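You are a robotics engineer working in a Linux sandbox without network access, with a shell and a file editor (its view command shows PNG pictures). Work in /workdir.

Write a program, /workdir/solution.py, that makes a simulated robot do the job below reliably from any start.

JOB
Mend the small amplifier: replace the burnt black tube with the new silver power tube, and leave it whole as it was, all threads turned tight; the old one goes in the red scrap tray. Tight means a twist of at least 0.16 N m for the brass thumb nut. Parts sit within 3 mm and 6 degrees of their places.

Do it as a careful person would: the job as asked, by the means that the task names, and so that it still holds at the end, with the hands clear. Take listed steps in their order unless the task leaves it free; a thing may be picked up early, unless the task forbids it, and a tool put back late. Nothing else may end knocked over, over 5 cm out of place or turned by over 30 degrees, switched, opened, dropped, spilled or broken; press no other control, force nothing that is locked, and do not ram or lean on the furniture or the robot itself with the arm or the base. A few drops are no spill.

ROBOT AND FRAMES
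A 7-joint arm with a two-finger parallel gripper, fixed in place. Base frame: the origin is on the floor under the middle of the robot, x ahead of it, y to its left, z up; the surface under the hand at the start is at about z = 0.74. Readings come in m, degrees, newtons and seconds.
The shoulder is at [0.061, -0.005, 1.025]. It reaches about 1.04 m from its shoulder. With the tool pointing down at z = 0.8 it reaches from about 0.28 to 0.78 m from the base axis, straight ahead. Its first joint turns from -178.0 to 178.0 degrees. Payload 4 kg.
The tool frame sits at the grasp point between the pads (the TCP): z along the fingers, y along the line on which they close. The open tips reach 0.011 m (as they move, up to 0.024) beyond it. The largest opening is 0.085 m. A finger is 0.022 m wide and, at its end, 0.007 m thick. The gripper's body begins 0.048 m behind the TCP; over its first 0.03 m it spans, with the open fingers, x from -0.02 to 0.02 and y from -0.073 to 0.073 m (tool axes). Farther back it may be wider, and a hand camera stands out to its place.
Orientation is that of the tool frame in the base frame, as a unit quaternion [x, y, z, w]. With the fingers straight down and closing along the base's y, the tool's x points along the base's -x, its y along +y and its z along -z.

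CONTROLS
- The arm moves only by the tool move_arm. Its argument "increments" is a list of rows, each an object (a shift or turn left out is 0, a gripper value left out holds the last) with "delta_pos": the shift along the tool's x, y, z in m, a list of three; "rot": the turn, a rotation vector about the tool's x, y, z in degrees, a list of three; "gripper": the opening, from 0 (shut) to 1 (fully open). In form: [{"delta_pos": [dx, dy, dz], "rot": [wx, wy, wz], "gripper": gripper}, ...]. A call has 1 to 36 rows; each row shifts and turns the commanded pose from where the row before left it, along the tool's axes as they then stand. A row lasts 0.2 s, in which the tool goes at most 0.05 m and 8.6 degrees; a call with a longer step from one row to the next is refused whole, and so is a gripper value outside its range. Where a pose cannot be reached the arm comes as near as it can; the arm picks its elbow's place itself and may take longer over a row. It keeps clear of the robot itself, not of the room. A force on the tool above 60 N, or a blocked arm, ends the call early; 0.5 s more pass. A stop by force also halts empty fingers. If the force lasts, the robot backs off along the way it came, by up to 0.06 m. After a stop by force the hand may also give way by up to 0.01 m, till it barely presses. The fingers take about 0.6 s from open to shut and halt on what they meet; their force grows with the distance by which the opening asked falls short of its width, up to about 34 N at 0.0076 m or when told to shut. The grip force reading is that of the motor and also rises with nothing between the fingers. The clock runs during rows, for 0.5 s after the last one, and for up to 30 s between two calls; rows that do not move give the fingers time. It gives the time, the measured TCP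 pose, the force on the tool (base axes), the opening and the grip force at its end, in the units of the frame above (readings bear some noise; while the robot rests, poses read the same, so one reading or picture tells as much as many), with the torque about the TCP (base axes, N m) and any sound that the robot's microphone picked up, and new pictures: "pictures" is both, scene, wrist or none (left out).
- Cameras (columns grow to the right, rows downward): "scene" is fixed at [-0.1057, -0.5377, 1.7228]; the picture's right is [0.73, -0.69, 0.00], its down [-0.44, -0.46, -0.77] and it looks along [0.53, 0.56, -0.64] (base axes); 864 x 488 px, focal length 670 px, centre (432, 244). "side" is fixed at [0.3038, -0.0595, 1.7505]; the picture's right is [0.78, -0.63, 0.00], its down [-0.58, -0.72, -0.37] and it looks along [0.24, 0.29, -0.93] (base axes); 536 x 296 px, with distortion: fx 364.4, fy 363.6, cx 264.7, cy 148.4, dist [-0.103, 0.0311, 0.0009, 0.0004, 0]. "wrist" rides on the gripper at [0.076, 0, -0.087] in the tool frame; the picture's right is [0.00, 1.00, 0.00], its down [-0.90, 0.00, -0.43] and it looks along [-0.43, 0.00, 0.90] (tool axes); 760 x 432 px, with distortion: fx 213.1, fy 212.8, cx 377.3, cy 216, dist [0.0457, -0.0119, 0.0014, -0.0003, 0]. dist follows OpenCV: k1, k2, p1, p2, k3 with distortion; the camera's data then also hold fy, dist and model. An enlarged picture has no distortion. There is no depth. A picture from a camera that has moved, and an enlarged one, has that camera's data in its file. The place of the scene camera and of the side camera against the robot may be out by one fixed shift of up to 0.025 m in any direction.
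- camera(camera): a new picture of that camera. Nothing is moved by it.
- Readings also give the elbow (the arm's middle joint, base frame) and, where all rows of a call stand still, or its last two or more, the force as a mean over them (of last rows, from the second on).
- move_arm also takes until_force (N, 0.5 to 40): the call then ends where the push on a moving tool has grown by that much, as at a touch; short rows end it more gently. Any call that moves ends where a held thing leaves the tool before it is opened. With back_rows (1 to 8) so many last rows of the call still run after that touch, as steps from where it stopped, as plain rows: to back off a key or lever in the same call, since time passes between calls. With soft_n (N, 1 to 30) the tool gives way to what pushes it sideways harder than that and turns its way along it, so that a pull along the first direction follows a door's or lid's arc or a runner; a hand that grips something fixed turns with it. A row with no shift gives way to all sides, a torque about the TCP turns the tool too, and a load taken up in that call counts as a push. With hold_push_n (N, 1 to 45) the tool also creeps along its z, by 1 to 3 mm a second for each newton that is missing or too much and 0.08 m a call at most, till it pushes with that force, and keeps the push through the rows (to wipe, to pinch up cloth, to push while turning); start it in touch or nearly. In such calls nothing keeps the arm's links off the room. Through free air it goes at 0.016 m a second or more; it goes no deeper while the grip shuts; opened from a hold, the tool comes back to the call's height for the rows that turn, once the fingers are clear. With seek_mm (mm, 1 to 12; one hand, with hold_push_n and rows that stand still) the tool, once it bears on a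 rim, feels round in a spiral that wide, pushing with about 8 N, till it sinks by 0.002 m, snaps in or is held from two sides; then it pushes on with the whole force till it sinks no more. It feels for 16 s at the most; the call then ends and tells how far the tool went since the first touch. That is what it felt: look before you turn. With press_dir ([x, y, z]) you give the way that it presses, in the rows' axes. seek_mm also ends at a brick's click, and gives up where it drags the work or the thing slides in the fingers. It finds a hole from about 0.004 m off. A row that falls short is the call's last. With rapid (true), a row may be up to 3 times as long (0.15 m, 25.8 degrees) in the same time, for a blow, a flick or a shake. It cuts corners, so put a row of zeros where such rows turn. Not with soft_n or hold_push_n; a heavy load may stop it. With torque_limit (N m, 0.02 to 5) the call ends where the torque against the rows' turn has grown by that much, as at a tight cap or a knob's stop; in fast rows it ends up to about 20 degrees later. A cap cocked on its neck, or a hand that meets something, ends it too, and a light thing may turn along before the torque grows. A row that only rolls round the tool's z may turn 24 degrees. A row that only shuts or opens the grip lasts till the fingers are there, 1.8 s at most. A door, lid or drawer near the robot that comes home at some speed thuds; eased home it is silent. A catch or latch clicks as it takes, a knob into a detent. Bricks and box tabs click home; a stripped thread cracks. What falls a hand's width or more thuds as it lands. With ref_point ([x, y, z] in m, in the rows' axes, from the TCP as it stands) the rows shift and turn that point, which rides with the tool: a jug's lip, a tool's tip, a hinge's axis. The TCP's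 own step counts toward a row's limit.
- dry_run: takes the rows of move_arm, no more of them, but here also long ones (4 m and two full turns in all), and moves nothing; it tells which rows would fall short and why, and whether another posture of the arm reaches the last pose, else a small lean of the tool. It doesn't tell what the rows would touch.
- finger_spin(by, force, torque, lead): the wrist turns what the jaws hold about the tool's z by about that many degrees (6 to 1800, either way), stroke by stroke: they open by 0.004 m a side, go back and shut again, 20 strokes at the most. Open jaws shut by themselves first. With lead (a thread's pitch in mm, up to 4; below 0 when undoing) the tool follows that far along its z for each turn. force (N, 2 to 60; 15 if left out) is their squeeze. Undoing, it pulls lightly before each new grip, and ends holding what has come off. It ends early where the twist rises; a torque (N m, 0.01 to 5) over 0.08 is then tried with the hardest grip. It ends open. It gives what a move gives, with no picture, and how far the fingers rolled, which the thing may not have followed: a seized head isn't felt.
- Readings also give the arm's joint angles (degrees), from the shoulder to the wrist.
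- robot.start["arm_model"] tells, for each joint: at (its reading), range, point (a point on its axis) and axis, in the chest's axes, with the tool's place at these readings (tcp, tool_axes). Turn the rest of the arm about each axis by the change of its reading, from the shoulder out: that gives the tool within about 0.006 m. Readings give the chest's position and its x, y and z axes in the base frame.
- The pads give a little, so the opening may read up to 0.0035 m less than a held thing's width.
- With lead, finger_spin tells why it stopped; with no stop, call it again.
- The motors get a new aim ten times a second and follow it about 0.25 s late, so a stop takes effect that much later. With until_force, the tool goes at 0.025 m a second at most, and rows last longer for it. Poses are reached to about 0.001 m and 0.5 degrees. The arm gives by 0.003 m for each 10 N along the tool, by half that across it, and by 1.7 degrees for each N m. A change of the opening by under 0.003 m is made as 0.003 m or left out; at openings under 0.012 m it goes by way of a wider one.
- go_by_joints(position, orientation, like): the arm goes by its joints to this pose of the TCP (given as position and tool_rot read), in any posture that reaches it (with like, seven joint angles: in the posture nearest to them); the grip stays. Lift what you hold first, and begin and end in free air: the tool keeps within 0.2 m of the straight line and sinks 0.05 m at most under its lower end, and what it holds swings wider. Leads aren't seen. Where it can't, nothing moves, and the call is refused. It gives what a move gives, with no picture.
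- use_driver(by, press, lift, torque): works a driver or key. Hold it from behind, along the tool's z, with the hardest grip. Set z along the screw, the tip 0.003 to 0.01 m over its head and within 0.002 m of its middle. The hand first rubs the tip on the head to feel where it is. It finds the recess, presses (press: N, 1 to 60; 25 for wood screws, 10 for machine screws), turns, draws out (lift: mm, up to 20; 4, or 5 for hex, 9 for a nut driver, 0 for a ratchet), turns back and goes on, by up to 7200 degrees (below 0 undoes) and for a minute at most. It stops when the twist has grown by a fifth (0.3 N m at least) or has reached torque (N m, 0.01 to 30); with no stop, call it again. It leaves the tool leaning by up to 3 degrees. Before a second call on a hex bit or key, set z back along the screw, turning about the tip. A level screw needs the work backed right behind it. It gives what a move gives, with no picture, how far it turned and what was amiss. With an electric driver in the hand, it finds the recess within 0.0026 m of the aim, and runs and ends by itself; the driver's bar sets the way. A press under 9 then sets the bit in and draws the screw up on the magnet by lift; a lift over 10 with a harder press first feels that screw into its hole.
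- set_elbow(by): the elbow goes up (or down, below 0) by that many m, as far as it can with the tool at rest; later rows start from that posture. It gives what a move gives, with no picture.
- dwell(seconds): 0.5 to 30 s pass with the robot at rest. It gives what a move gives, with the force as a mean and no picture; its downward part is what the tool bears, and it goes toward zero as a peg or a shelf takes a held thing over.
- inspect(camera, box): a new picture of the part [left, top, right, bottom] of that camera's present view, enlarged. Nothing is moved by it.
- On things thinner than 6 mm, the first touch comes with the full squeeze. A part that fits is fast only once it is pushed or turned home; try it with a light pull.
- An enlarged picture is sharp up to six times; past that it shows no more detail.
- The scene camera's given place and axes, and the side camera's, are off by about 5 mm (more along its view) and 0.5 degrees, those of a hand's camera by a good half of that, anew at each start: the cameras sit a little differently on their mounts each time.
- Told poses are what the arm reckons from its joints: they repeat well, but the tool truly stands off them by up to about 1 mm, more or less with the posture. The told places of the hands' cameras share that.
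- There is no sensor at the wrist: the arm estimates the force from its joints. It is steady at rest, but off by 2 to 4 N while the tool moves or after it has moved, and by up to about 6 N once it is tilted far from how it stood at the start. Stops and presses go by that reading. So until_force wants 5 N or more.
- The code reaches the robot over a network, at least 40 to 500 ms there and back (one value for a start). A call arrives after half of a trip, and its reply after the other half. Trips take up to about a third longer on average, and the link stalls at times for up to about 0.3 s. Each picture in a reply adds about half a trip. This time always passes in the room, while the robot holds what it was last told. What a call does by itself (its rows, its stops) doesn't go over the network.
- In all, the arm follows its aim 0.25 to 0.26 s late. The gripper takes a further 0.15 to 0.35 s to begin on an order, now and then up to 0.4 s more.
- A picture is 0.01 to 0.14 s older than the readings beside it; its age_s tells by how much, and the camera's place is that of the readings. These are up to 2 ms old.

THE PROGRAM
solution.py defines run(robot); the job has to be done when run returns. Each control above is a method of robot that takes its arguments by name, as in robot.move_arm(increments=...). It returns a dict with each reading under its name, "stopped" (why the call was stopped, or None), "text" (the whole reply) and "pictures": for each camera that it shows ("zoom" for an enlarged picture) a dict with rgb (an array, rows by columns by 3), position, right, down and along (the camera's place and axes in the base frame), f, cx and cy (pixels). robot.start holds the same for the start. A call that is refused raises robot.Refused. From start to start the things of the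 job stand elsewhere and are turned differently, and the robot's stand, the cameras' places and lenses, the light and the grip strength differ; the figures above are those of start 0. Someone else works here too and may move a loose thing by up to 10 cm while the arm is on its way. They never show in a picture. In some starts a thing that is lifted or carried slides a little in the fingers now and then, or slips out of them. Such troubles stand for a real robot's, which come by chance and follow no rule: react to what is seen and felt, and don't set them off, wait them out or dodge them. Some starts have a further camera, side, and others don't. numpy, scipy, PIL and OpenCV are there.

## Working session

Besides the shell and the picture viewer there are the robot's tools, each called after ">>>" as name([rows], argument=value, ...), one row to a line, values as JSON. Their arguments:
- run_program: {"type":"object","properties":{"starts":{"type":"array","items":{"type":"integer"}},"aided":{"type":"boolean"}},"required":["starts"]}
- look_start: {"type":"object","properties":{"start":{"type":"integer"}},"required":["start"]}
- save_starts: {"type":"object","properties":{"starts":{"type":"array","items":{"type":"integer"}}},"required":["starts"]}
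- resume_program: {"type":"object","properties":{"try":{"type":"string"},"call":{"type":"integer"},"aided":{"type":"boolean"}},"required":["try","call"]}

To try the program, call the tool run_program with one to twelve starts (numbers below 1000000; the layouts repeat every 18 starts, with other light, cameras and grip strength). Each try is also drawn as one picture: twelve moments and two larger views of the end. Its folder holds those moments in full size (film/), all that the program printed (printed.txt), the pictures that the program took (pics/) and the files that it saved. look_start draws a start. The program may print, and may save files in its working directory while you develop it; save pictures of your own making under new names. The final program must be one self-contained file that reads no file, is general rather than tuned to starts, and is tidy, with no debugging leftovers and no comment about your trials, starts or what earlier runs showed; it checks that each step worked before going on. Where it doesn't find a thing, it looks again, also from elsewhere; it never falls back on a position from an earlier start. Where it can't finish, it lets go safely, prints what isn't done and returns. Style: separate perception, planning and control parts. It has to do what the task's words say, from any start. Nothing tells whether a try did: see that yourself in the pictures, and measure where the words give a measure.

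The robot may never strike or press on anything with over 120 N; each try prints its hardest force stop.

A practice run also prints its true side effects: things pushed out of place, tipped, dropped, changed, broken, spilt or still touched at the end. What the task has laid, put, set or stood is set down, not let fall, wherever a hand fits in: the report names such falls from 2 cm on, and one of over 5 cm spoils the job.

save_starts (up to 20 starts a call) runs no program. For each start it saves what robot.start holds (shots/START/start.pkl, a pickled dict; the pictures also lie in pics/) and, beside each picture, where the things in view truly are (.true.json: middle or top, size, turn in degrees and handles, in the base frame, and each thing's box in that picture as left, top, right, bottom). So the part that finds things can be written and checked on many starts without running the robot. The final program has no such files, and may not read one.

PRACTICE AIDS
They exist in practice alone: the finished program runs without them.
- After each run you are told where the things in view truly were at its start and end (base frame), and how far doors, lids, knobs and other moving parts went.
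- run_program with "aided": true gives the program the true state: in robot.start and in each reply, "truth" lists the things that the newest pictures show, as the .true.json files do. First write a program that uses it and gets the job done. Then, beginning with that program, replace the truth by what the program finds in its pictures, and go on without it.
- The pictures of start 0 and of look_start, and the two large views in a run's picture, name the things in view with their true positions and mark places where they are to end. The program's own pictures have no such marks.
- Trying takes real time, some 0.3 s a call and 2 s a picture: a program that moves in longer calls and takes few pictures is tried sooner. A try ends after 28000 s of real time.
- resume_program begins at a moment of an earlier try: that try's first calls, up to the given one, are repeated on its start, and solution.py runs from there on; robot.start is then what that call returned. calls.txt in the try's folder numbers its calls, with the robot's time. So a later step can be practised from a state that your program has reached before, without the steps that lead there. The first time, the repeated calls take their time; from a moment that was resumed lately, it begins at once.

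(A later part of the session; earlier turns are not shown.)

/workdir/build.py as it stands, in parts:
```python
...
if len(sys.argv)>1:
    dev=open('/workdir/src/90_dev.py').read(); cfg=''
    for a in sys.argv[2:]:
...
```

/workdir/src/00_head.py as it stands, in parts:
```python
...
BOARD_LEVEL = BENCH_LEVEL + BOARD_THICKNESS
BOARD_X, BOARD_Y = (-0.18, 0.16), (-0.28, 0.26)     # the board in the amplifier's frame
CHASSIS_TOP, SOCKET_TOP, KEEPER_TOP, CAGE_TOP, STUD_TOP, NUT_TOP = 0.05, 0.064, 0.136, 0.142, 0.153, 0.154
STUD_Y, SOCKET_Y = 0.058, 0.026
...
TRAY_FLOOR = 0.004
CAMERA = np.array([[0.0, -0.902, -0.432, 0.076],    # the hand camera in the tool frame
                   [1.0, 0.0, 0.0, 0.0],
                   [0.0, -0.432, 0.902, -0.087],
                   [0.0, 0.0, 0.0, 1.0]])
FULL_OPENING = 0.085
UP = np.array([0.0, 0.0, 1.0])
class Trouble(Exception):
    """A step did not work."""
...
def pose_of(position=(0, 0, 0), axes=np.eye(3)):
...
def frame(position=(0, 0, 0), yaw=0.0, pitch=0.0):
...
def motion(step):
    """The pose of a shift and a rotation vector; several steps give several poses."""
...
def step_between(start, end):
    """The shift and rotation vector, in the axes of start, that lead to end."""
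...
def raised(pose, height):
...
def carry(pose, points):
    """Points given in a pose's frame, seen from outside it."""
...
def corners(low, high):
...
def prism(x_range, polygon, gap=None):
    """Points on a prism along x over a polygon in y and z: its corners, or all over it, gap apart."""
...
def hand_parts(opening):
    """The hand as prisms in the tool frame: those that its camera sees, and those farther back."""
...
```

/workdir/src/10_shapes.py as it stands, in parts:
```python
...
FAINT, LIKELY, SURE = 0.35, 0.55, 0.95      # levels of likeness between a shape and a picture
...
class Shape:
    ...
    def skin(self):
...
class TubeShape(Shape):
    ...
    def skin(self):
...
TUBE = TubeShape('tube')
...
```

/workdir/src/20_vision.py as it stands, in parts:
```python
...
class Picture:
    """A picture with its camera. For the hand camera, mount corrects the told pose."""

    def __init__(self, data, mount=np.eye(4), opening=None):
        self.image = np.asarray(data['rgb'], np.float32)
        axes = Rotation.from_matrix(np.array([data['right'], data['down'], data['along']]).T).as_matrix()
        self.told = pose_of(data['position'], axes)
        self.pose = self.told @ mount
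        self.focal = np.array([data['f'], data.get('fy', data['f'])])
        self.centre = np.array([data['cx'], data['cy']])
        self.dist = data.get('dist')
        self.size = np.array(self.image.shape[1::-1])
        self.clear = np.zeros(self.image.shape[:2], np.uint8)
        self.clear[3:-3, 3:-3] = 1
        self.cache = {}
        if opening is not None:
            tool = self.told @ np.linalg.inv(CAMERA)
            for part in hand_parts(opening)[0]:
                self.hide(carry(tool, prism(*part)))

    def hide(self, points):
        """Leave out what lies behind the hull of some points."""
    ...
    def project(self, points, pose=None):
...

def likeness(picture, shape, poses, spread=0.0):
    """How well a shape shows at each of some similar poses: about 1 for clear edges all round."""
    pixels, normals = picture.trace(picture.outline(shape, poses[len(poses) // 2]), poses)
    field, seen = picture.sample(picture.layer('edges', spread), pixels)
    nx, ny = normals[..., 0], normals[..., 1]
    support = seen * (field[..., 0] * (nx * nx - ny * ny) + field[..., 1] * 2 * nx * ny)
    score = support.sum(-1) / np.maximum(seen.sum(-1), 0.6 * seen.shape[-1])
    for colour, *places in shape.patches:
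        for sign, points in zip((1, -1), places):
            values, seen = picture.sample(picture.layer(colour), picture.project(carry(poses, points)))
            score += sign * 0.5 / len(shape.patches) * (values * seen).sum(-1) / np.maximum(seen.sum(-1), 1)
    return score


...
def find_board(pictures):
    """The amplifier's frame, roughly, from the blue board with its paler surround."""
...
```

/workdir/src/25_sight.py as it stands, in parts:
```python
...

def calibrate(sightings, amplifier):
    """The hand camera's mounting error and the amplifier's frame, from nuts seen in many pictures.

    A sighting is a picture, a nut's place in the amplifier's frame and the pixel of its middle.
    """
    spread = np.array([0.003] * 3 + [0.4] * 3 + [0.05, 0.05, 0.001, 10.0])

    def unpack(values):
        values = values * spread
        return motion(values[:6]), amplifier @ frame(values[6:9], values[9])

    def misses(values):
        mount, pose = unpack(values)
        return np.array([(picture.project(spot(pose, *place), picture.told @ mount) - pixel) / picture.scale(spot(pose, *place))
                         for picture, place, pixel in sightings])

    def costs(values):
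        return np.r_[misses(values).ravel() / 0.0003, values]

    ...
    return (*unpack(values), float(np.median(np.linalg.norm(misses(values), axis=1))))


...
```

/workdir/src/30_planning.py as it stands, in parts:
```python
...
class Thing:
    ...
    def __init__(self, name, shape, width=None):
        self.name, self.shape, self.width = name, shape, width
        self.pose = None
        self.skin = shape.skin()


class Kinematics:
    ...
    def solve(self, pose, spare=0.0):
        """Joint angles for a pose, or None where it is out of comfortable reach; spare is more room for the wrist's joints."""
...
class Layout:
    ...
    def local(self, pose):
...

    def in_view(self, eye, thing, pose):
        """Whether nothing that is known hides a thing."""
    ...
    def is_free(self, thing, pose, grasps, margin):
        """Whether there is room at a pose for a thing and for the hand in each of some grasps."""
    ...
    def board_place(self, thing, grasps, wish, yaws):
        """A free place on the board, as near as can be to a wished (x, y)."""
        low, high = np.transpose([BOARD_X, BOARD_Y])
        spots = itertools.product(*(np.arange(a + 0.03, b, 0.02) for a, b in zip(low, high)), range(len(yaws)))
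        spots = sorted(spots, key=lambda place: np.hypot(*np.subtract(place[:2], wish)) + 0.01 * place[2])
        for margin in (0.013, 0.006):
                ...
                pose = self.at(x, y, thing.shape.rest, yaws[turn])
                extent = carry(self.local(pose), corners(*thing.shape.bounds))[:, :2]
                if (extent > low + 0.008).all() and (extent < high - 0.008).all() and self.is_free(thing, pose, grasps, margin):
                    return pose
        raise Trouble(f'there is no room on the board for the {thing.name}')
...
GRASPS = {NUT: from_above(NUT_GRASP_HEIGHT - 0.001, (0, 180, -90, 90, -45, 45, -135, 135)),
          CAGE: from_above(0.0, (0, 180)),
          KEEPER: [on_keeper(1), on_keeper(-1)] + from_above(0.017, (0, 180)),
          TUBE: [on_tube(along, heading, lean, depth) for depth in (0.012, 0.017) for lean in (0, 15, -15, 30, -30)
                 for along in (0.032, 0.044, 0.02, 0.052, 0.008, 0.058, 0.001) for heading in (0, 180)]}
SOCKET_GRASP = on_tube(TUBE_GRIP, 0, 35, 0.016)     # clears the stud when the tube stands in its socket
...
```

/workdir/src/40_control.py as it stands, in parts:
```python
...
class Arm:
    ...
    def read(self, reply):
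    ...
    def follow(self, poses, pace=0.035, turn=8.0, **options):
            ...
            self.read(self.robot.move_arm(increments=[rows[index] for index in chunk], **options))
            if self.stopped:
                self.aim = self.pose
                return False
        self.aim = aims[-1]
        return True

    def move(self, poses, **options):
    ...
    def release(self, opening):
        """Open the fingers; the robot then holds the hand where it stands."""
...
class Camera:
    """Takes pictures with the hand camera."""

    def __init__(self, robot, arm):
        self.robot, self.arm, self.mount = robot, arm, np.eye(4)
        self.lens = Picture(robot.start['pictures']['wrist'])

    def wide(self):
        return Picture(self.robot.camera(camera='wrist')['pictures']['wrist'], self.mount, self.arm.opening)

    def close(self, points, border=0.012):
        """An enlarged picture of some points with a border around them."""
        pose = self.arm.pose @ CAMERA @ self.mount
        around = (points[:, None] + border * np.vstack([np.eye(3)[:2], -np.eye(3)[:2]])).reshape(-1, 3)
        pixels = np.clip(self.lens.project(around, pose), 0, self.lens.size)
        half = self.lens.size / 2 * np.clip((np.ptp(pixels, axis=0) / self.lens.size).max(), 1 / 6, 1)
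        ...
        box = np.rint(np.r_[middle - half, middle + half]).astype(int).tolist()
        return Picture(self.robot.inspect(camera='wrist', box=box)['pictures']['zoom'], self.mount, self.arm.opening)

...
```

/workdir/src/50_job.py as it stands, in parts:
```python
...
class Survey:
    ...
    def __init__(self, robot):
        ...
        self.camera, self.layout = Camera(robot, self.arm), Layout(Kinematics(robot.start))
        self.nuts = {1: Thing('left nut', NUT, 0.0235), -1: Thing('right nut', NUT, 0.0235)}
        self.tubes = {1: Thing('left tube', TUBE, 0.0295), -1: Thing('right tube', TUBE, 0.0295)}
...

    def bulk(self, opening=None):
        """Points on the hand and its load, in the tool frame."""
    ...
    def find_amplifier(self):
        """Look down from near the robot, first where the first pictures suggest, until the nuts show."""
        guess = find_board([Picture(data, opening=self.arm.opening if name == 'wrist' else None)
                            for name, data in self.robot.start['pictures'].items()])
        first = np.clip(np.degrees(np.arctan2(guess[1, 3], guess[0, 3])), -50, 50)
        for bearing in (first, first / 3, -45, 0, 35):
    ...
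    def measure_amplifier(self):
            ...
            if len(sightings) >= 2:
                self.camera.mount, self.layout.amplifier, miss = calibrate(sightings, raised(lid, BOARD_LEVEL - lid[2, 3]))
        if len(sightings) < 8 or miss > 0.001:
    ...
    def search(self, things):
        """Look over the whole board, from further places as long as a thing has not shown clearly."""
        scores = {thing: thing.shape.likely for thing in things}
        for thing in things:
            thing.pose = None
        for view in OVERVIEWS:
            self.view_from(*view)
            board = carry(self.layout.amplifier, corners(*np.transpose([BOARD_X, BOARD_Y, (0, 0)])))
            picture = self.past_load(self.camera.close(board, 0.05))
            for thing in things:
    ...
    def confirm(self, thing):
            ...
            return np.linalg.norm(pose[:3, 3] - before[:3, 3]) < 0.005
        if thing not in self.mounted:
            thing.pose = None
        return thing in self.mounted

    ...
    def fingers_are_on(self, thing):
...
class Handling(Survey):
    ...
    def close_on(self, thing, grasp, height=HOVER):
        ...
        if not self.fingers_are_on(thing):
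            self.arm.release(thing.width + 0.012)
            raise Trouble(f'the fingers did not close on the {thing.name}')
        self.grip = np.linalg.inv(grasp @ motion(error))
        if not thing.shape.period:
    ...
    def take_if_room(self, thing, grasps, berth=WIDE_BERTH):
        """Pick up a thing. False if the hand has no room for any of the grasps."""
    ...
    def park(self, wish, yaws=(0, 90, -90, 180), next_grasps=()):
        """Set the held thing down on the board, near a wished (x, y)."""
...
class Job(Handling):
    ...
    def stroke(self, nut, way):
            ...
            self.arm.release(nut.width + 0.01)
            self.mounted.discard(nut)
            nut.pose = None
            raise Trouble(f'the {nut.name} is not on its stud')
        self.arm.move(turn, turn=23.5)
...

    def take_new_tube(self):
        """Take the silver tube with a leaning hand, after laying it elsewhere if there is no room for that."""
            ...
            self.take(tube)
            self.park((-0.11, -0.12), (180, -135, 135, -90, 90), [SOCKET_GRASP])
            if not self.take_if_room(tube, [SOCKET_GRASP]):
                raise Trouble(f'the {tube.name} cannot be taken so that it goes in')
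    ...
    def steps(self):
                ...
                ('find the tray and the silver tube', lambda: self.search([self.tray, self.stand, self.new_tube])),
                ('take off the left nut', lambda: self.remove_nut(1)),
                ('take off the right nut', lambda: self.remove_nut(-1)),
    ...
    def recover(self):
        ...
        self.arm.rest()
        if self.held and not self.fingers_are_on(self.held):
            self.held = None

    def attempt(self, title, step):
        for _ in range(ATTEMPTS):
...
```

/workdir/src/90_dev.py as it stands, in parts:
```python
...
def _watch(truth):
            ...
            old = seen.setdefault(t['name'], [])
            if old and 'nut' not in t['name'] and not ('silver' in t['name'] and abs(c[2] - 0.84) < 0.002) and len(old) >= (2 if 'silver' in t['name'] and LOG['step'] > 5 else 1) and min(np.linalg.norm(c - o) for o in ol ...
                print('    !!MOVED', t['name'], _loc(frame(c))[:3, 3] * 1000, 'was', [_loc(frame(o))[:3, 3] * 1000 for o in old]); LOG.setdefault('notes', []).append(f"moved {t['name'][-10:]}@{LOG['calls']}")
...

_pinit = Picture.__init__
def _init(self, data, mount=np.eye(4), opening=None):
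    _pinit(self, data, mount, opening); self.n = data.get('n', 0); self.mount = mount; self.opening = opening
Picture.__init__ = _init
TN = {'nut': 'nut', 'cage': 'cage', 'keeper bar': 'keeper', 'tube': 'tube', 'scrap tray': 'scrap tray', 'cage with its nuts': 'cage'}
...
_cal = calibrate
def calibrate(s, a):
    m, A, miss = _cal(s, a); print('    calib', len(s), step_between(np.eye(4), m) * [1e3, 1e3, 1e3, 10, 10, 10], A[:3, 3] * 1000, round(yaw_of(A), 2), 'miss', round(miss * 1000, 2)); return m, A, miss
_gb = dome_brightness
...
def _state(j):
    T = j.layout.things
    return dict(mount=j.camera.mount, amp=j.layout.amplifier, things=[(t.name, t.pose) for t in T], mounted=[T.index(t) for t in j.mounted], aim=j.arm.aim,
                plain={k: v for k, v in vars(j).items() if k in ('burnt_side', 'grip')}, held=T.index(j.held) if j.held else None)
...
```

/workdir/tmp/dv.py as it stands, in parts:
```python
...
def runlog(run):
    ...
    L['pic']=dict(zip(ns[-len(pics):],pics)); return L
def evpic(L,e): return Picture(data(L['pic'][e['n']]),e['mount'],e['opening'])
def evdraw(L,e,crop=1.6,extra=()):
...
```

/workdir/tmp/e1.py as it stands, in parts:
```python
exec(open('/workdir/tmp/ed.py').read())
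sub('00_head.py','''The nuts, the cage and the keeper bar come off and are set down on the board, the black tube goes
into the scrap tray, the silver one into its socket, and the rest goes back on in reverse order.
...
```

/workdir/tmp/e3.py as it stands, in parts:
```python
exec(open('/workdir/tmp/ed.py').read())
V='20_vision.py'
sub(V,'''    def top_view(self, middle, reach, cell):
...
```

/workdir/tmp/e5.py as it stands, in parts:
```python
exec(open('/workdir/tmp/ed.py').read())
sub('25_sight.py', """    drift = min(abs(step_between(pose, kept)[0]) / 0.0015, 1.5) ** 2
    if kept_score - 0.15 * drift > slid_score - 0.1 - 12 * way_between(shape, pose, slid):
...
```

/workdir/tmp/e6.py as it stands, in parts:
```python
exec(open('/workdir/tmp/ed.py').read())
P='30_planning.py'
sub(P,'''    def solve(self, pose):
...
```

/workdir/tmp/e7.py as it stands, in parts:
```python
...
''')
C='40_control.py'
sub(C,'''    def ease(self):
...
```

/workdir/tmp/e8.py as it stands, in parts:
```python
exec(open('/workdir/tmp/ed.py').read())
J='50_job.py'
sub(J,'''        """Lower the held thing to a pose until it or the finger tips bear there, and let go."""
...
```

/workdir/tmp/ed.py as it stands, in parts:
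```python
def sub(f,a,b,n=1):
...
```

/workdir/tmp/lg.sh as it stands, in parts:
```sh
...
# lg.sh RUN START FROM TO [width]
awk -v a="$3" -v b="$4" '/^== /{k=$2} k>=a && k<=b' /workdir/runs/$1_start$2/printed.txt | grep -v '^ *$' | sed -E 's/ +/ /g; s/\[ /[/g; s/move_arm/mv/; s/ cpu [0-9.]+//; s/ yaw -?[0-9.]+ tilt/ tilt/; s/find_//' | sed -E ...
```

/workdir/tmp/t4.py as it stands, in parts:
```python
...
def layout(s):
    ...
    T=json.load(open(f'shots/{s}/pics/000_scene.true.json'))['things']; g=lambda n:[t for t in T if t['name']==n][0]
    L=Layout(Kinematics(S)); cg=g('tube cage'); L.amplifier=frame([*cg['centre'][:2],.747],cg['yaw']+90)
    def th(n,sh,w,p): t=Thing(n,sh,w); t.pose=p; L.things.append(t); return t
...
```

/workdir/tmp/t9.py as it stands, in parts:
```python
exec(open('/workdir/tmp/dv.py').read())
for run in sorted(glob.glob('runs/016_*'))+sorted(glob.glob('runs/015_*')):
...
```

```bash
cd /workdir; cat > tmp/t10.py <<'EOF'
exec(open('/workdir/tmp/dv.py').read())
import re
for run in sorted(glob.glob('runs/018_*')):
    L=runlog(run[5:]); seen=set(); S=[]
    for e in L['events']:
        if e['n'] in seen or e['n'] not in L['pic'] or e['step']>1 or e['step']<1 or e['shape']!='nut' and 0: continue
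        seen.add(e['n'])
    pics={}
    s_told=[];s_tool=[]
    for e in L['events']:
        if e['step']==1 and e['shape']=='nut' and e['score']>LIKELY:
            p=evpic(L,e); amp=L['states'][2]['amp']; side=np.sign((np.linalg.inv(amp)@e['pose'])[1,3]); px=p.project(e['pose'][:3,3])
            s_told.append((p,(0,side*STUD_Y,NUT_TOP),px)); q=evpic(L,e); q.told=e['tool']@CAMERA; s_tool.append((q,(0,side*STUD_Y,NUT_TOP),px))
    m1,a1,r1=calibrate(s_told,amp); m2,a2,r2=calibrate(s_tool,amp)
    tr=[t for t in [e for e in L['events'] if e['step']==1][0]['truth'] if t['name']=='tube cage'][0]
    loc=lambda p:(np.linalg.inv(amp)@np.r_[p,1])[:2]*1e3
    # first strokes on the left nut
    txt=open(run+'/printed.txt').read(); part=txt[txt.index('== 3'):txt.index('== 4')]
    rows=re.findall(r'\] move_arm (\d+) .*?p=\[(.*?)\] h=(\S+) l=\S+ w=(\S+)',part); P=[(int(n),np.array(p.split(),float),float(h),float(w)) for n,p,h,w in rows]
    est=[]
    for a,b,c in zip(P,P[1:],P[2:]):
        if c[0]==10 and c[3]<26 and b[0]==1 and a[3]>30:
            R=frame(yaw=c[2]-b[2])[:2,:2]; est.append(np.linalg.solve(np.eye(2)-R,c[1][:2]-R@b[1][:2])-(0,58))
    print(run[-7:],'miss told %.2f tool %.2f'%(r1*1e3,r2*1e3),'tool-cal amp',loc(a2[:3,3]).round(1),'dz %.1f'%((a2[2,3]-a1[2,3])*1e3),'felt',np.mean(est[:3],axis=0).round(1),'true',loc(tr['centre']).round(1))
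EOF
python3 tmp/t10.py
```

```text
start14 miss told 0.13 tool 0.19 tool-cal amp [-0.5  0.5] dz -0.5 felt [-0.4  0.5] true [-0.9  1.6]
start16 miss told 0.14 tool 0.25 tool-cal amp [0.8 0.7] dz -0.5 felt [0.5 0.7] true [0.7 1. ]
start17 miss told 0.33 tool 0.25 tool-cal amp [-0.4 -0.4] dz -0.7 felt [ 0.1 -0.7] true [ 0.2 -1. ]
start26 miss told 0.36 tool 0.35 tool-cal amp [-0.6  0.7] dz -0.1 felt [-0.6  0.5] true [-0.7  0.6]
start31 miss told 0.09 tool 0.19 tool-cal amp [-1.1 -0.3] dz 0.5 felt [-1.  -0.1] true [-1.  -0.6]
start33 miss told 0.14 tool 0.13 tool-cal amp [ 0.3 -0.7] dz -0.6 felt [ 0.1 -0.7] true [ 0.2 -0.4]
start34 miss told 0.15 tool 0.12 tool-cal amp [0.4 0.8] dz -0.2 felt [0.2 0.8] true [0.4 1.1]
start35 miss told 0.11 tool 0.18 tool-cal amp [-1.1  0.1] dz -0.4 felt [-1.2 -0.1] true [-1.3 -0.5]
start36 miss told 0.14 tool 0.17 tool-cal amp [-0.  -0.8] dz -0.6 felt [-0.2 -0.9] true [-0.1 -1.1]
start37 miss told 0.26 tool 0.39 tool-cal amp [-0.8 -0.2] dz -0.1 felt [-0.8 -0.4] true [-0.6  0.1]
start38 miss told 0.15 tool 0.17 tool-cal amp [ 1. -0.] dz -1.4 felt [ 0.7 -0.2] true [ 1.1 -0.4]
start39 miss told 0.10 tool 0.16 tool-cal amp [ 0.8 -0.4] dz -0.4 felt [ 0.4 -0.4] true [ 0.6 -0.5]
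```

```bash
cd /workdir; cp -r src tmp/src_018; cat > tmp/e9.py <<'EOF'
exec(open('/workdir/tmp/ed.py').read())
H,V,S,P,C,J,D='00_head.py','20_vision.py','25_sight.py','30_planning.py','40_control.py','50_job.py','90_dev.py'
# --- camera pose from the tool pose
sub(H,'''CAMERA = np.array([[0.0, -0.902, -0.432, 0.076],    # the hand camera in the tool frame
                   [1.0, 0.0, 0.0, 0.0],
                   [0.0, -0.432, 0.902, -0.087],
                   [0.0, 0.0, 0.0, 1.0]])
''','')
sub(V,'''    """A picture with its camera. For the hand camera, mount corrects the told pose."""

    def __init__(self, data, mount=np.eye(4), opening=None):
''','''    """A picture with its camera; clear tells the pixels that count."""

    def __init__(self, data):
''')
sub(V,'''        self.told = pose_of(data['position'], axes)
        self.pose = self.told @ mount
''','''        self.pose = pose_of(data['position'], axes)
''')
sub(V,'''        if opening is not None:
            tool = self.told @ np.linalg.inv(CAMERA)
            for part in hand_parts(opening)[0]:
                self.hide(carry(tool, prism(*part)))
''','')
sub(V,'''def likeness(picture''','''class HandPicture(Picture):
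    """A picture by the hand camera, without the hand. The camera's pose is reckoned from the tool's."""

    def __init__(self, data, tool, mount, opening):
        super().__init__(data)
        self.tool, self.pose = tool, tool @ mount
        for part in hand_parts(opening)[0]:
            self.hide(carry(tool, prism(*part)))


def likeness(picture''')
sub(S,'''def calibrate(sightings, amplifier):
    """The hand camera's mounting error and the amplifier's frame, from nuts seen in many pictures.
''','''def calibrate(sightings, rough_mount, amplifier):
    """The hand camera's pose in the tool frame, the amplifier's frame and the miss, from nuts seen in many pictures.
''')
sub(S,"[0.003] * 3 + [0.4] * 3","[0.003] * 3 + [0.5] * 3")
sub(S,"return motion(values[:6]), amplifier","return rough_mount @ motion(values[:6]), amplifier")
sub(S,"picture.told @ mount","picture.tool @ mount")
sub(C,'''    """Takes pictures with the hand camera."""

    def __init__(self, robot, arm):
        self.robot, self.arm, self.mount = robot, arm, np.eye(4)
        self.lens = Picture(robot.start['pictures']['wrist'])

    def wide(self):
        return Picture(self.robot.camera(camera='wrist')['pictures']['wrist'], self.mount, self.arm.opening)
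''','''    """Takes pictures with the hand camera. mount is its pose in the tool frame."""

    def __init__(self, robot, arm):
        self.robot, self.arm = robot, arm
        self.lens = Picture(robot.start['pictures']['wrist'])
        self.mount = self.told_mount = np.linalg.inv(arm.pose) @ self.lens.pose

    def picture(self, data):
        return HandPicture(data, self.arm.pose, self.mount, self.arm.opening)

    def wide(self):
        return self.picture(self.robot.camera(camera='wrist')['pictures']['wrist'])
''')
sub(C,"        pose = self.arm.pose @ CAMERA @ self.mount\n","")
sub(C,"self.lens.project(around, pose)","self.lens.project(around, self.arm.pose @ self.mount)")
sub(C,"return Picture(self.robot.inspect(camera='wrist', box=box)['pictures']['zoom'], self.mount, self.arm.opening)","return self.picture(self.robot.inspect(camera='wrist', box=box)['pictures']['zoom'])")
sub(J,'''        guess = find_board([Picture(data, opening=self.arm.opening if name == 'wrist' else None)
                            for name, data in self.robot.start['pictures'].items()])
''','''        pictures = self.robot.start['pictures']
        guess = find_board([Picture(data) for name, data in pictures.items() if name != 'wrist'] + [self.first_picture])
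''')
sub(J,'''        self.nuts = {1:''','''        self.first_picture = self.camera.picture(robot.start['pictures']['wrist'])
        self.nuts = {1:''')
sub(J,"                self.camera.mount, self.layout.amplifier, miss = calibrate(sightings, raised(lid, BOARD_LEVEL - lid[2, 3]))",
"                rough = raised(lid, BOARD_LEVEL - lid[2, 3])\n                self.camera.mount, self.layout.amplifier, miss = calibrate(sightings, self.camera.told_mount, rough)")
# --- a slip is trouble at once
sub(C,'''            if self.stopped:
                self.aim = self.pose
                return False
''','''            if self.stopped:
                self.aim = self.pose
                if 'left the tool' in self.stopped:
                    raise Trouble('the load slipped out of the fingers')
                return False
''')
sub(P,'''        self.pose = None
        self.skin = shape.skin()
''','''        self.pose = self.last_pose = None
        self.skin = shape.skin()
''')
sub(J,'''    def bulk(self, opening=None):''','''    def lose(self, thing, last_pose):
        """Note that a thing is no longer where it was."""
        thing.pose, thing.last_pose = None, last_pose
        self.mounted.discard(thing)

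    def bulk(self, opening=None):''')
sub(J,'''        if thing not in self.mounted:
            thing.pose = None
        return''','''        if thing not in self.mounted:
            self.lose(thing, before)
        return''')
sub(J,'''        for thing in things:
            if thing.pose is None and thing is not self.stand:
                raise Trouble(f'the {thing.name} was not found')
''','''        for thing in things:
            if thing.pose is None and thing is not self.stand:
                raise Trouble(f'the {thing.name} was not found')
            if thing.shape.period == 180 and thing.last_pose is not None and thing.pose[:3, 0] @ thing.last_pose[:3, 0] < 0:
                thing.pose = thing.pose @ frame(yaw=180)
''')
sub(J,'''            self.arm.release(thing.width + 0.012)
            raise Trouble(f'the fingers did not close''','''            self.arm.release(thing.width + 0.012)
            self.lose(thing, thing.pose)
            raise Trouble(f'the fingers did not close''')
sub(J,'''            self.mounted.discard(nut)
            nut.pose = None
''','''            self.lose(nut, nut.pose)
''')
sub(J,'''        if self.held and not self.fingers_are_on(self.held):
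            self.held = None
''','''        if self.held and not self.fingers_are_on(self.held):
            self.lose(self.held, self.arm.pose @ self.grip)
            self.held = None
''')
# --- a tube near the edge is laid safely first
sub(P,'''    def in_view(self''','''    def may_roll_off(self, pose):
        """Whether a short roll would take a lying tube over the board's edge."""
        return not self.on_board(carry(pose, corners((0.0, -0.03, 0.0), (0.055, 0.03, 0.0))))

    def on_board(self, points, margin=0.0):
        points, (low, high) = carry(self.local(np.eye(4)), points)[:, :2], np.transpose([BOARD_X, BOARD_Y])
        return bool((points > low + margin).all() and (points < high - margin).all())

    def in_view(self''')
sub(P,'''        low, high = np.transpose([BOARD_X, BOARD_Y])
        spots = itertools.product(*(np.arange(a + 0.03, b, 0.02) for a, b in zip(low, high)), range(len(yaws)))
''','''        spots = itertools.product(*(np.arange(low + 0.03, high, 0.02) for low, high in (BOARD_X, BOARD_Y)), range(len(yaws)))
''')
sub(P,'''                extent = carry(self.local(pose), corners(*thing.shape.bounds))[:, :2]
                if (extent > low + 0.008).all() and (extent < high - 0.008).all() and self.is_free(thing, pose, grasps, margin):
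''','''                safe = self.on_board(carry(pose, thing.skin), 0.008) and not (thing.shape is TUBE and self.may_roll_off(pose))
                if safe and self.is_free(thing, pose, grasps, margin):
''')
sub(J,'''    def take_new_tube(self):''','''    def lay_new_tube(self):
        self.park((-0.09, -0.12), (180, -135, 135, -90, 90, 0), [SOCKET_GRASP])

    def secure_new_tube(self):
        """Move the silver tube if it lies so near the edge that the work could shake it off."""
        tube = self.new_tube
        if self.held is not tube and tube.pose is None:
            self.search([tube])
        if self.held is tube or self.layout.may_roll_off(tube.pose) and self.take_if_room(tube, [SOCKET_GRASP, *GRASPS[TUBE]]):
            self.lay_new_tube()

    def take_new_tube(self):''')
sub(J,"            self.park((-0.11, -0.12), (180, -135, 135, -90, 90), [SOCKET_GRASP])\n","            self.lay_new_tube()\n")
sub(J,'''                ('take off the left nut',''','''                ('keep the silver tube from rolling off', self.secure_new_tube),
                ('take off the left nut',''')
# --- dev
sub(D,'''_pinit = Picture.__init__
def _init(self, data, mount=np.eye(4), opening=None):
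    _pinit(self, data, mount, opening); self.n = data.get('n', 0); self.mount = mount; self.opening = opening
Picture.__init__ = _init''','''_pinit = HandPicture.__init__
def _init(self, data, tool, mount, opening):
    _pinit(self, data, tool, mount, opening); self.n = data.get('n', 0); self.mount = mount; self.opening = opening
HandPicture.__init__ = _init''')
sub(D,'''def calibrate(s, a):
    m, A, miss = _cal(s, a); print('    calib', len(s), step_between(np.eye(4), m)''','''def calibrate(s, m0, a):
    m, A, miss = _cal(s, m0, a); print('    calib', len(s), step_between(m0, m)''')
sub(D,"things=[(t.name, t.pose) for t in T],","things=[(t.name, t.pose) for t in T], last=[t.last_pose for t in T],")
sub(D,"LOG['step'] > 5","LOG['step'] > 6")
EOF
python3 tmp/e9.py; python3 - <<'EOF'
s=open('/workdir/tmp/dv.py').read()
s=s.replace("def evpic(L,e): return Picture(data(L['pic'][e['n']]),e['mount'],e['opening'])","""CAMERA=np.array([[0.0,-0.902,-0.432,0.076],[1.0,0,0,0],[0,-0.432,0.902,-0.087],[0,0,0,1.0]]); CAMERA[:3,:3]=Rotation.from_matrix(CAMERA[:3,:3]).as_matrix()
def evpic(L,e):
    d=data(L['pic'][e['n']])
    if np.linalg.norm(e['mount'][:3,3])<0.03: return HandPicture(d,Picture(d).pose@np.linalg.inv(CAMERA),CAMERA@e['mount'],e['opening'])
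    return HandPicture(d,e['tool'],e['mount'],e['opening'])""")
open('/workdir/tmp/dv.py','w').write(s)
EOF
python3 build.py dev; cat tmp/t4.py
```

```text
1831 lines
exec(open('/workdir/tmp/dv.py').read())
def layout(s):
    S=pickle.load(open(f'shots/{s}/start.pkl','rb'))
    T=json.load(open(f'shots/{s}/pics/000_scene.true.json'))['things']; g=lambda n:[t for t in T if t['name']==n][0]
    L=Layout(Kinematics(S)); cg=g('tube cage'); L.amplifier=frame([*cg['centre'][:2],.747],cg['yaw']+90)
    def th(n,sh,w,p): t=Thing(n,sh,w); t.pose=p; L.things.append(t); return t
    tray=th('tray',TRAY,None,frame([*g('scrap')['top'][:2],.777],g('scrap')['yaw']))
    new=th('new',TUBE,.0295,frame(g('silver power tube')['centre'],g('silver power tube')['yaw'])@frame((-.0295,0,0)))
    new.pose=L.settled(new,new.pose)
    return L,th,tray,new
def loc(L,p): q=L.local(p); return f"({q[0,3]*1000:.0f},{q[1,3]*1000:.0f},{yaw_of(q):.0f})"
if __name__=='__main__':
  for s in range(18):
    L,th,tray,new=layout(s); t0=time.time(); out=f'{s} tray{loc(L,tray.pose)} '
    tubes=[th('t',TUBE,.0295,L.at(0,sg*SOCKET_Y,SOCKET_TOP,-90*sg,-90)) for sg in (1,-1)]
    cage=th('cage',CAGE,.048,None); cage.pose=L.board_place(cage,GRASPS[CAGE][:1],(-.13,.17),(-90,0,180,90)); out+='cage'+loc(L,cage.pose)
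    k=th('k',KEEPER,.0335,None)
    for sg,t in zip((1,-1),tubes):
        k.pose=L.at(0,0,KEEPER_TOP,-90); g,o=L.grasp(k,[on_keeper(-sg)]); out+=f' | o={o}'
        k.pose=L.ledge_place(k,np.linalg.inv(on_keeper(-sg)),-sg); out+=' NOLEDGE' if k.pose is None else f' ledge {L.grasp(k,GRASPS[KEEPER])[1]} {np.allclose(L.grasp(k,GRASPS[KEEPER])[0],on_keeper(-sg))}'
        try: p=L.socket_place(t,np.linalg.inv(SOCKET_GRASP),sg); out+=f" sw {wrap(stance_of(L.local(p@SOCKET_GRASP))[0]+90*sg):.0f}"
        except Trouble: out+=' NOSOCKET'
    try:
        p=L.tray_place(tubes[0],np.linalg.inv(SOCKET_GRASP),tray); d=np.linalg.inv(tray.pose)@p; out+=f" | tray yaw {yaw_of(d):.0f} tilt {np.degrees(np.arcsin(d[2,0])):.0f} "
    except Trouble as e: out+='NOTRAY '
    g,o=L.grasp(new,GRASPS[TUBE]); out+=f"lean {L.grasp(new,[SOCKET_GRASP])[1]} vert {o} "
    if o: out+=loc(L,L.board_place(new,[g,SOCKET_GRASP],(-.11,-.12),(180,-135,135,-90,90)))
    print(out.replace('000000000000','').replace('999999999999',''),round(time.time()-t0,1))
```

```bash
cd /workdir; ls; wc -l src/*; cat src/00_head.py src/10_shapes.py
```

```text
build.py
exp
mont.py
pics
runs
shots
solution.py
src
src_v1
start0
tmp
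  142 src/00_head.py
  121 src/10_shapes.py
  246 src/20_vision.py
   79 src/25_sight.py
  336 src/30_planning.py
  129 src/40_control.py
  655 src/50_job.py
  122 src/90_dev.py
 1830 total
"""Replace the burnt tube of the small amplifier.

The nuts come off and are laid on the cage, the cage goes onto the board and the keeper bar onto the
edge of the chassis. The black tube goes into the scrap tray, the silver one into its socket, and the
rest goes back on in reverse order.

Lengths are in metres and angles in degrees. A pose is a 4 x 4 matrix. The amplifier's own frame
lies on the board under the middle of the cage: x to its back, y to its left, z up.
"""
import functools
import itertools
from typing import NamedTuple

import cv2
import numpy as np
from scipy.optimize import least_squares
from scipy.spatial.transform import Rotation

# ======================================================================================
# Dimensions
# ======================================================================================

BENCH_LEVEL, BOARD_THICKNESS = 0.74, 0.007
BOARD_LEVEL = BENCH_LEVEL + BOARD_THICKNESS
BOARD_X, BOARD_Y = (-0.18, 0.16), (-0.28, 0.26)     # the board in the amplifier's frame
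CHASSIS_TOP, SOCKET_TOP, KEEPER_TOP, CAGE_TOP, STUD_TOP, NUT_TOP = 0.05, 0.064, 0.136, 0.142, 0.153, 0.154
STUD_Y, SOCKET_Y = 0.058, 0.026
PITCH, THREAD = 0.001, 0.0056                       # a nut's way per turn, and the least that it goes in all
SPIGOT, TUBE_LENGTH, TUBE_RADIUS = 0.012, 0.071, 0.016
TUBE_MIDDLE, TUBE_GRIP = 0.03, 0.036                # where it balances and where it is held, from the foot of its base
TRAY_FLOOR = 0.004
FULL_OPENING = 0.085
UP = np.array([0.0, 0.0, 1.0])


class Trouble(Exception):
    """A step did not work."""


# ======================================================================================
# Geometry
# ======================================================================================

def pose_of(position=(0, 0, 0), axes=np.eye(3)):
    pose = np.eye(4)
    pose[:3, :3], pose[:3, 3] = axes, position
    return pose


def frame(position=(0, 0, 0), yaw=0.0, pitch=0.0):
    return pose_of(position, Rotation.from_euler('ZY', [yaw, pitch], degrees=True).as_matrix())


def motion(step):
    """The pose of a shift and a rotation vector; several steps give several poses."""
    step = np.asarray(step, float)
    poses = np.zeros(step.shape[:-1] + (4, 4))
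    poses[..., :3, :3] = Rotation.from_rotvec(step[..., 3:], degrees=True).as_matrix()
    poses[..., :3, 3], poses[..., 3, 3] = step[..., :3], 1.0
    return poses


def step_between(start, end):
    """The shift and rotation vector, in the axes of start, that lead to end."""
    change = np.linalg.inv(start) @ end
    return np.r_[change[:3, 3], Rotation.from_matrix(change[:3, :3]).as_rotvec(degrees=True)]


def shifted(pose, offset):
    return pose_of(pose[:3, 3] + offset, pose[:3, :3])


def raised(pose, height):
    return shifted(pose, height * UP)


def carry(pose, points):
    """Points given in a pose's frame, seen from outside it."""
    return points @ np.swapaxes(pose[..., :3, :3], -1, -2) + pose[..., None, :3, 3]


def spot(pose, *point):
    return pose[:3, :3] @ point + pose[:3, 3]


def yaw_of(pose):
    return np.degrees(np.arctan2(pose[1, 0], pose[0, 0]))


def wrap(angle):
    return (angle + 180.0) % 360.0 - 180.0


def tool_pose(position, heading, lean=0.0):
    """The tool pointing down, its camera looking toward heading, its body leaning that way by lean."""
    return frame(position, heading) @ frame(pitch=180.0 + lean)


def stance_of(pose):
    """The heading and the lean of a tool pose."""
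    heading = np.degrees(np.arctan2(-pose[0, 1], pose[1, 1]))
    ahead = frame(yaw=heading)[:3, 0]
    return heading, np.degrees(np.arctan2(-pose[:3, 2] @ ahead, -pose[2, 2]))


def corners(low, high):
    return np.array(list(itertools.product(*zip(low, high))))


def prism(x_range, polygon, gap=None):
    """Points on a prism along x over a polygon in y and z: its corners, or all over it, gap apart."""
    polygon = np.array(polygon, float)
    if gap is None:
        return np.array([(x, *corner) for x in x_range for corner in polygon])
    rim = np.vstack([np.linspace(a, b, int(np.linalg.norm(b - a) / gap) + 1, endpoint=False)
                     for a, b in zip(polygon, np.roll(polygon, -1, axis=0))])
    middle = polygon.mean(axis=0)
    shares = np.arange(0, 1, 2 * gap / np.ptp(polygon, axis=0).min())[1:]
    ends = [(x, *point) for x in x_range for share in shares for point in middle + share * (rim[::2] - middle)]
    return np.array([(x, *point) for x in np.linspace(*x_range, int(np.ptp(x_range) / gap) + 2) for point in rim] + ends)


def oblong(y_range, z_range):
    return [(y_range[0], z_range[0]), (y_range[1], z_range[0]), (y_range[1], z_range[1]), (y_range[0], z_range[1])]


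def hand_parts(opening):
    """The hand as prisms in the tool frame: those that its camera sees, and those farther back."""
    swing = 0.0376 - (FULL_OPENING - opening) / 2
    y, z = opening / 2, np.sqrt(0.0571 ** 2 - swing ** 2) - 0.032     # the inner corner of a finger tip
    finger = [(0.011, oblong((y, y + 0.0075), (z - 0.0375, z))),
              (0.008, [(y + 0.0075, z - 0.008), (y + 0.014, z - 0.012), (y + 0.016, z - 0.03), (y + 0.0075, z - 0.03)]),
              (0.0135, [(y + 0.002, z - 0.03), (y + 0.016, z - 0.03), (y + 0.032, z - 0.047), (y + 0.03, z - 0.057), (y + 0.002, z - 0.05)]),
              (0.0195, [(y + 0.002, z - 0.04), (y + 0.013, z - 0.04), (0.022, -0.08), (0.007, -0.075)]),
              (0.0135, [(y + 0.02, z - 0.05), (y + 0.032, z - 0.047), (0.069, -0.065 - swing / 2), (0.045, -0.09), (0.03, -0.085)])]
    front = [((-half, half), np.array(polygon) * (side, 1)) for half, polygon in finger for side in (-1, 1)]
    front.append(((-0.03, 0.03), oblong((-0.038, 0.038), (-0.1, -0.057))))
    back = [((-0.042, 0.042), oblong((-0.042, 0.042), (-0.2, -0.09))), ((-0.045, 0.045), oblong((-0.06, 0.06), (-0.36, -0.2))),
            ((0.06, 0.1), oblong((-0.016, 0.016), (-0.135, -0.08))), ((0.035, 0.085), oblong((-0.046, 0.046), (-0.175, -0.135))),
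            ((-0.055, -0.035), oblong((-0.018, 0.018), (-0.125, -0.085)))]
    return front, back


# ======================================================================================
# Perception: what the parts look like
# ======================================================================================

FAINT, LIKELY, SURE = 0.35, 0.55, 0.95      # levels of likeness between a shape and a picture


def arc(radius, count, centre=(0, 0, 0), start=0.0, end=360.0):
    """Edge points along a level circle: rows of position and tangent."""
    angle = np.radians(start + (np.arange(count) + 0.5) * (end - start) / count)
    cos, sin, zero = np.cos(angle), np.sin(angle), np.zeros(count)
    return np.c_[np.c_[cos, sin, zero] * radius + centre, -sin, cos, zero]


def cylinder(radius, heights):
    return np.vstack([arc(radius, 16, (0, 0, z))[:, :3] for z in heights])


def line(start, end, count):
    start, end = np.array(start, float), np.array(end, float)
    share = (np.arange(count)[:, None] + 0.5) / count
    return np.c_[start + share * (end - start), np.tile((end - start) / np.linalg.norm(end - start), (count, 1))]


def rectangle(length, width, gap, corner=0.0, centre=(0, 0, 0)):
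    """Edge points, gap apart, along the straight parts of a level rectangle."""
    x, y, sides = length / 2, width / 2, []
    for sign in (-1, 1):
        sides.append(line((corner - x, sign * y, 0), (x - corner, sign * y, 0), round(length / gap)))
        sides.append(line((sign * x, corner - y, 0), (sign * x, y - corner, 0), round(1.5 * width / gap)))
    return np.vstack(sides) + np.r_[centre, 0, 0, 0]


def roundings(length, width, radius):
    """Edge points along the rounded corners of a level rectangle."""
    centres = [(x * (length / 2 - radius), y * (width / 2 - radius), 0) for x, y in ((1, 1), (-1, 1), (-1, -1), (1, -1))]
    return np.vstack([arc(radius, 5, centre, 90 * index, 90 * index + 90) for index, centre in enumerate(centres)])


class Shape:
    """A part's edges and coloured patches in its own frame, whose origin is the middle of its top.

    rest is the origin's height over what the part lies on, period the turn after which it looks the
    same, bounds a box around it. A patch is a colour, points that have it and points that do not.
    play is how far it may slide along its x and z and swivel between the pads; likely is the least
    likeness that counts.
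    """

    def __init__(self, name, edges, rest, period, bounds, patches=(), play=(0, 0.014, 0), likely=LIKELY):
        self.name, self.edges, self.rest, self.period = name, np.vstack(edges), rest, period
        self.bounds, self.patches, self.play, self.likely = bounds, patches, play, likely

    def outline(self, eye):
        return self.edges

    def skin(self):
        x, y, z = zip(*self.bounds)
        return prism(x, oblong(y, z), 0.007) if self.period else cylinder(x[1], z)


class TubeShape(Shape):
    """A tube: x runs from the foot of the base toward the dome. Its outline depends on the view."""

    def __init__(self, name):
        dome = np.radians(np.linspace(10, 86, 14))
        along = np.r_[np.linspace(-0.008, -0.004, 5), np.linspace(0.002, 0.015, 9), np.linspace(0.021, 0.051, 11)]
        self.along = np.r_[along, 0.053 + 0.018 * np.sin(dome)]
        self.radius = np.r_[[0.004] * 5, [0.016] * 9, [0.015] * 11, 0.015 * np.cos(dome)]
        self.slope = np.r_[np.zeros(25), -0.015 / 0.018 * np.tan(dome)]
        base = np.array([(x, y, 0.012) for x in (0.004, 0.008, 0.013) for y in (-0.009, -0.003, 0.003, 0.009)])
        around = np.array([(x, y, 0) for x in (0.004, 0.012) for y in (-0.024, 0.024)])
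        glass = np.vstack([base + (0.02, 0, 0), base + (0.045, 0, 0)])
        super().__init__(name, [np.zeros((0, 6))], TUBE_RADIUS, 360, ((-SPIGOT, -0.016, -0.016), (TUBE_LENGTH, 0.016, 0.016)),
                         [('brown', base, around), ('brown', base, glass)], (0.014, 0.014, 0), 0.75)

    def skin(self):
        profile = [(-SPIGOT, 0.004), (0.0, TUBE_RADIUS), *zip(self.along, self.radius)]
        return np.vstack([arc(radius, 16, (0, 0, x))[:, [2, 0, 1]] for x, radius in profile])

    def outline(self, eye):
        toward = np.arctan2(eye[2], eye[1])
        grazing = (self.radius - self.slope * (self.along - eye[0])) / np.hypot(eye[1], eye[2])
        seen, edges = np.abs(grazing) < 1, []
        for sign in (-1, 1):
            angle = toward + sign * np.arccos(grazing[seen])
            ring = np.c_[np.cos(angle), np.sin(angle)]
            points = np.c_[self.along[seen], ring * self.radius[seen, None]]
            tangents = np.cross(np.c_[-self.slope[seen], ring], points - eye)
            edges.append(np.c_[points, tangents / np.linalg.norm(tangents, axis=1)[:, None]])
        for x in (0.0, 0.017):
            rim = arc(TUBE_RADIUS, 14, (0, 0, x), np.degrees(toward) - 70, np.degrees(toward) + 70)
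            edges.append(rim[:, [2, 0, 1, 5, 3, 4]])
        return np.vstack(edges)


def holes(radius, count, x, z=0.0):
    return np.vstack([arc(radius, count, (sign * x, 0, z)) for sign in (-1, 1)])


NUT = Shape('nut', [arc(0.0117, 32), arc(0.0035, 16)], 0.012, 0, ((-0.012, -0.012, -0.012), (0.012, 0.012, 0)),
            [('brass', arc(0.008, 16)[:, :3], arc(0.019, 16)[:, :3])])
CAGE = Shape('cage', [rectangle(0.148, 0.048, 0.005), holes(0.004, 14, STUD_Y)], 0.092, 180,
             ((-0.074, -0.024, -0.092), (0.074, 0.024, 0)), play=(0, 0.014, 15))
KEEPER = Shape('keeper bar', [rectangle(0.136, 0.034, 0.005, 0.008), holes(0.00375, 14, STUD_Y), holes(0.01325, 20, SOCKET_Y)],
               0.008, 180, ((-0.068, -0.017, -0.008), (0.068, 0.017, 0)),
               [('orange', rectangle(0.125, 0.026, 0.008)[:, :3], rectangle(0.15, 0.05, 0.008)[:, :3])], (0, 0.014, 24), 0.7)
TRAY = Shape('scrap tray', [rectangle(0.11, 0.075, 0.005, 0.006), roundings(0.11, 0.075, 0.006)], 0.03, 180,
             ((-0.055, -0.0375, -0.03), (0.055, 0.0375, 0)),
             [('red', rectangle(0.106, 0.071, 0.008, 0.004)[:, :3], rectangle(0.119, 0.084, 0.008)[:, :3])], likely=0.7)
STAND = Shape('tube stand', [arc(0.022, 36), arc(0.0045, 12)], 0.014, 0, ((-0.0225, -0.0225, -0.014), (0.0225, 0.0225, 0)),
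              [('wood', arc(0.014, 16)[:, :3], arc(0.04, 16)[:, :3])])
TUBE = TubeShape('tube')
STUD = Shape('stud', [arc(0.0022, 20), arc(0.003, 20, (0, 0, -0.0008))], 0.0, 0, None)
LID = Shape('cage with its nuts', [rectangle(0.048, 0.148, 0.005, 0.0, (0, 0, CAGE_TOP - NUT_TOP))]
            + [arc(0.0117, 28, (0, y, 0)) for y in (-STUD_Y, STUD_Y)], NUT_TOP, 180, None,
            [('brass', arc(0.008, 12, (0, y, 0))[:, :3], arc(0.022, 12, (0, y, 0))[:, :3]) for y in (-STUD_Y, STUD_Y)], likely=0.8)

# Colours as hue and least saturation in the plane of log(red / green) and log(green / blue).
COLOURS = {'red': (8, 0.5), 'brown': (18, 0.25), 'orange': (45, 0.5), 'brass': (76, 0.5), 'wood': (66, 0.3)}
```

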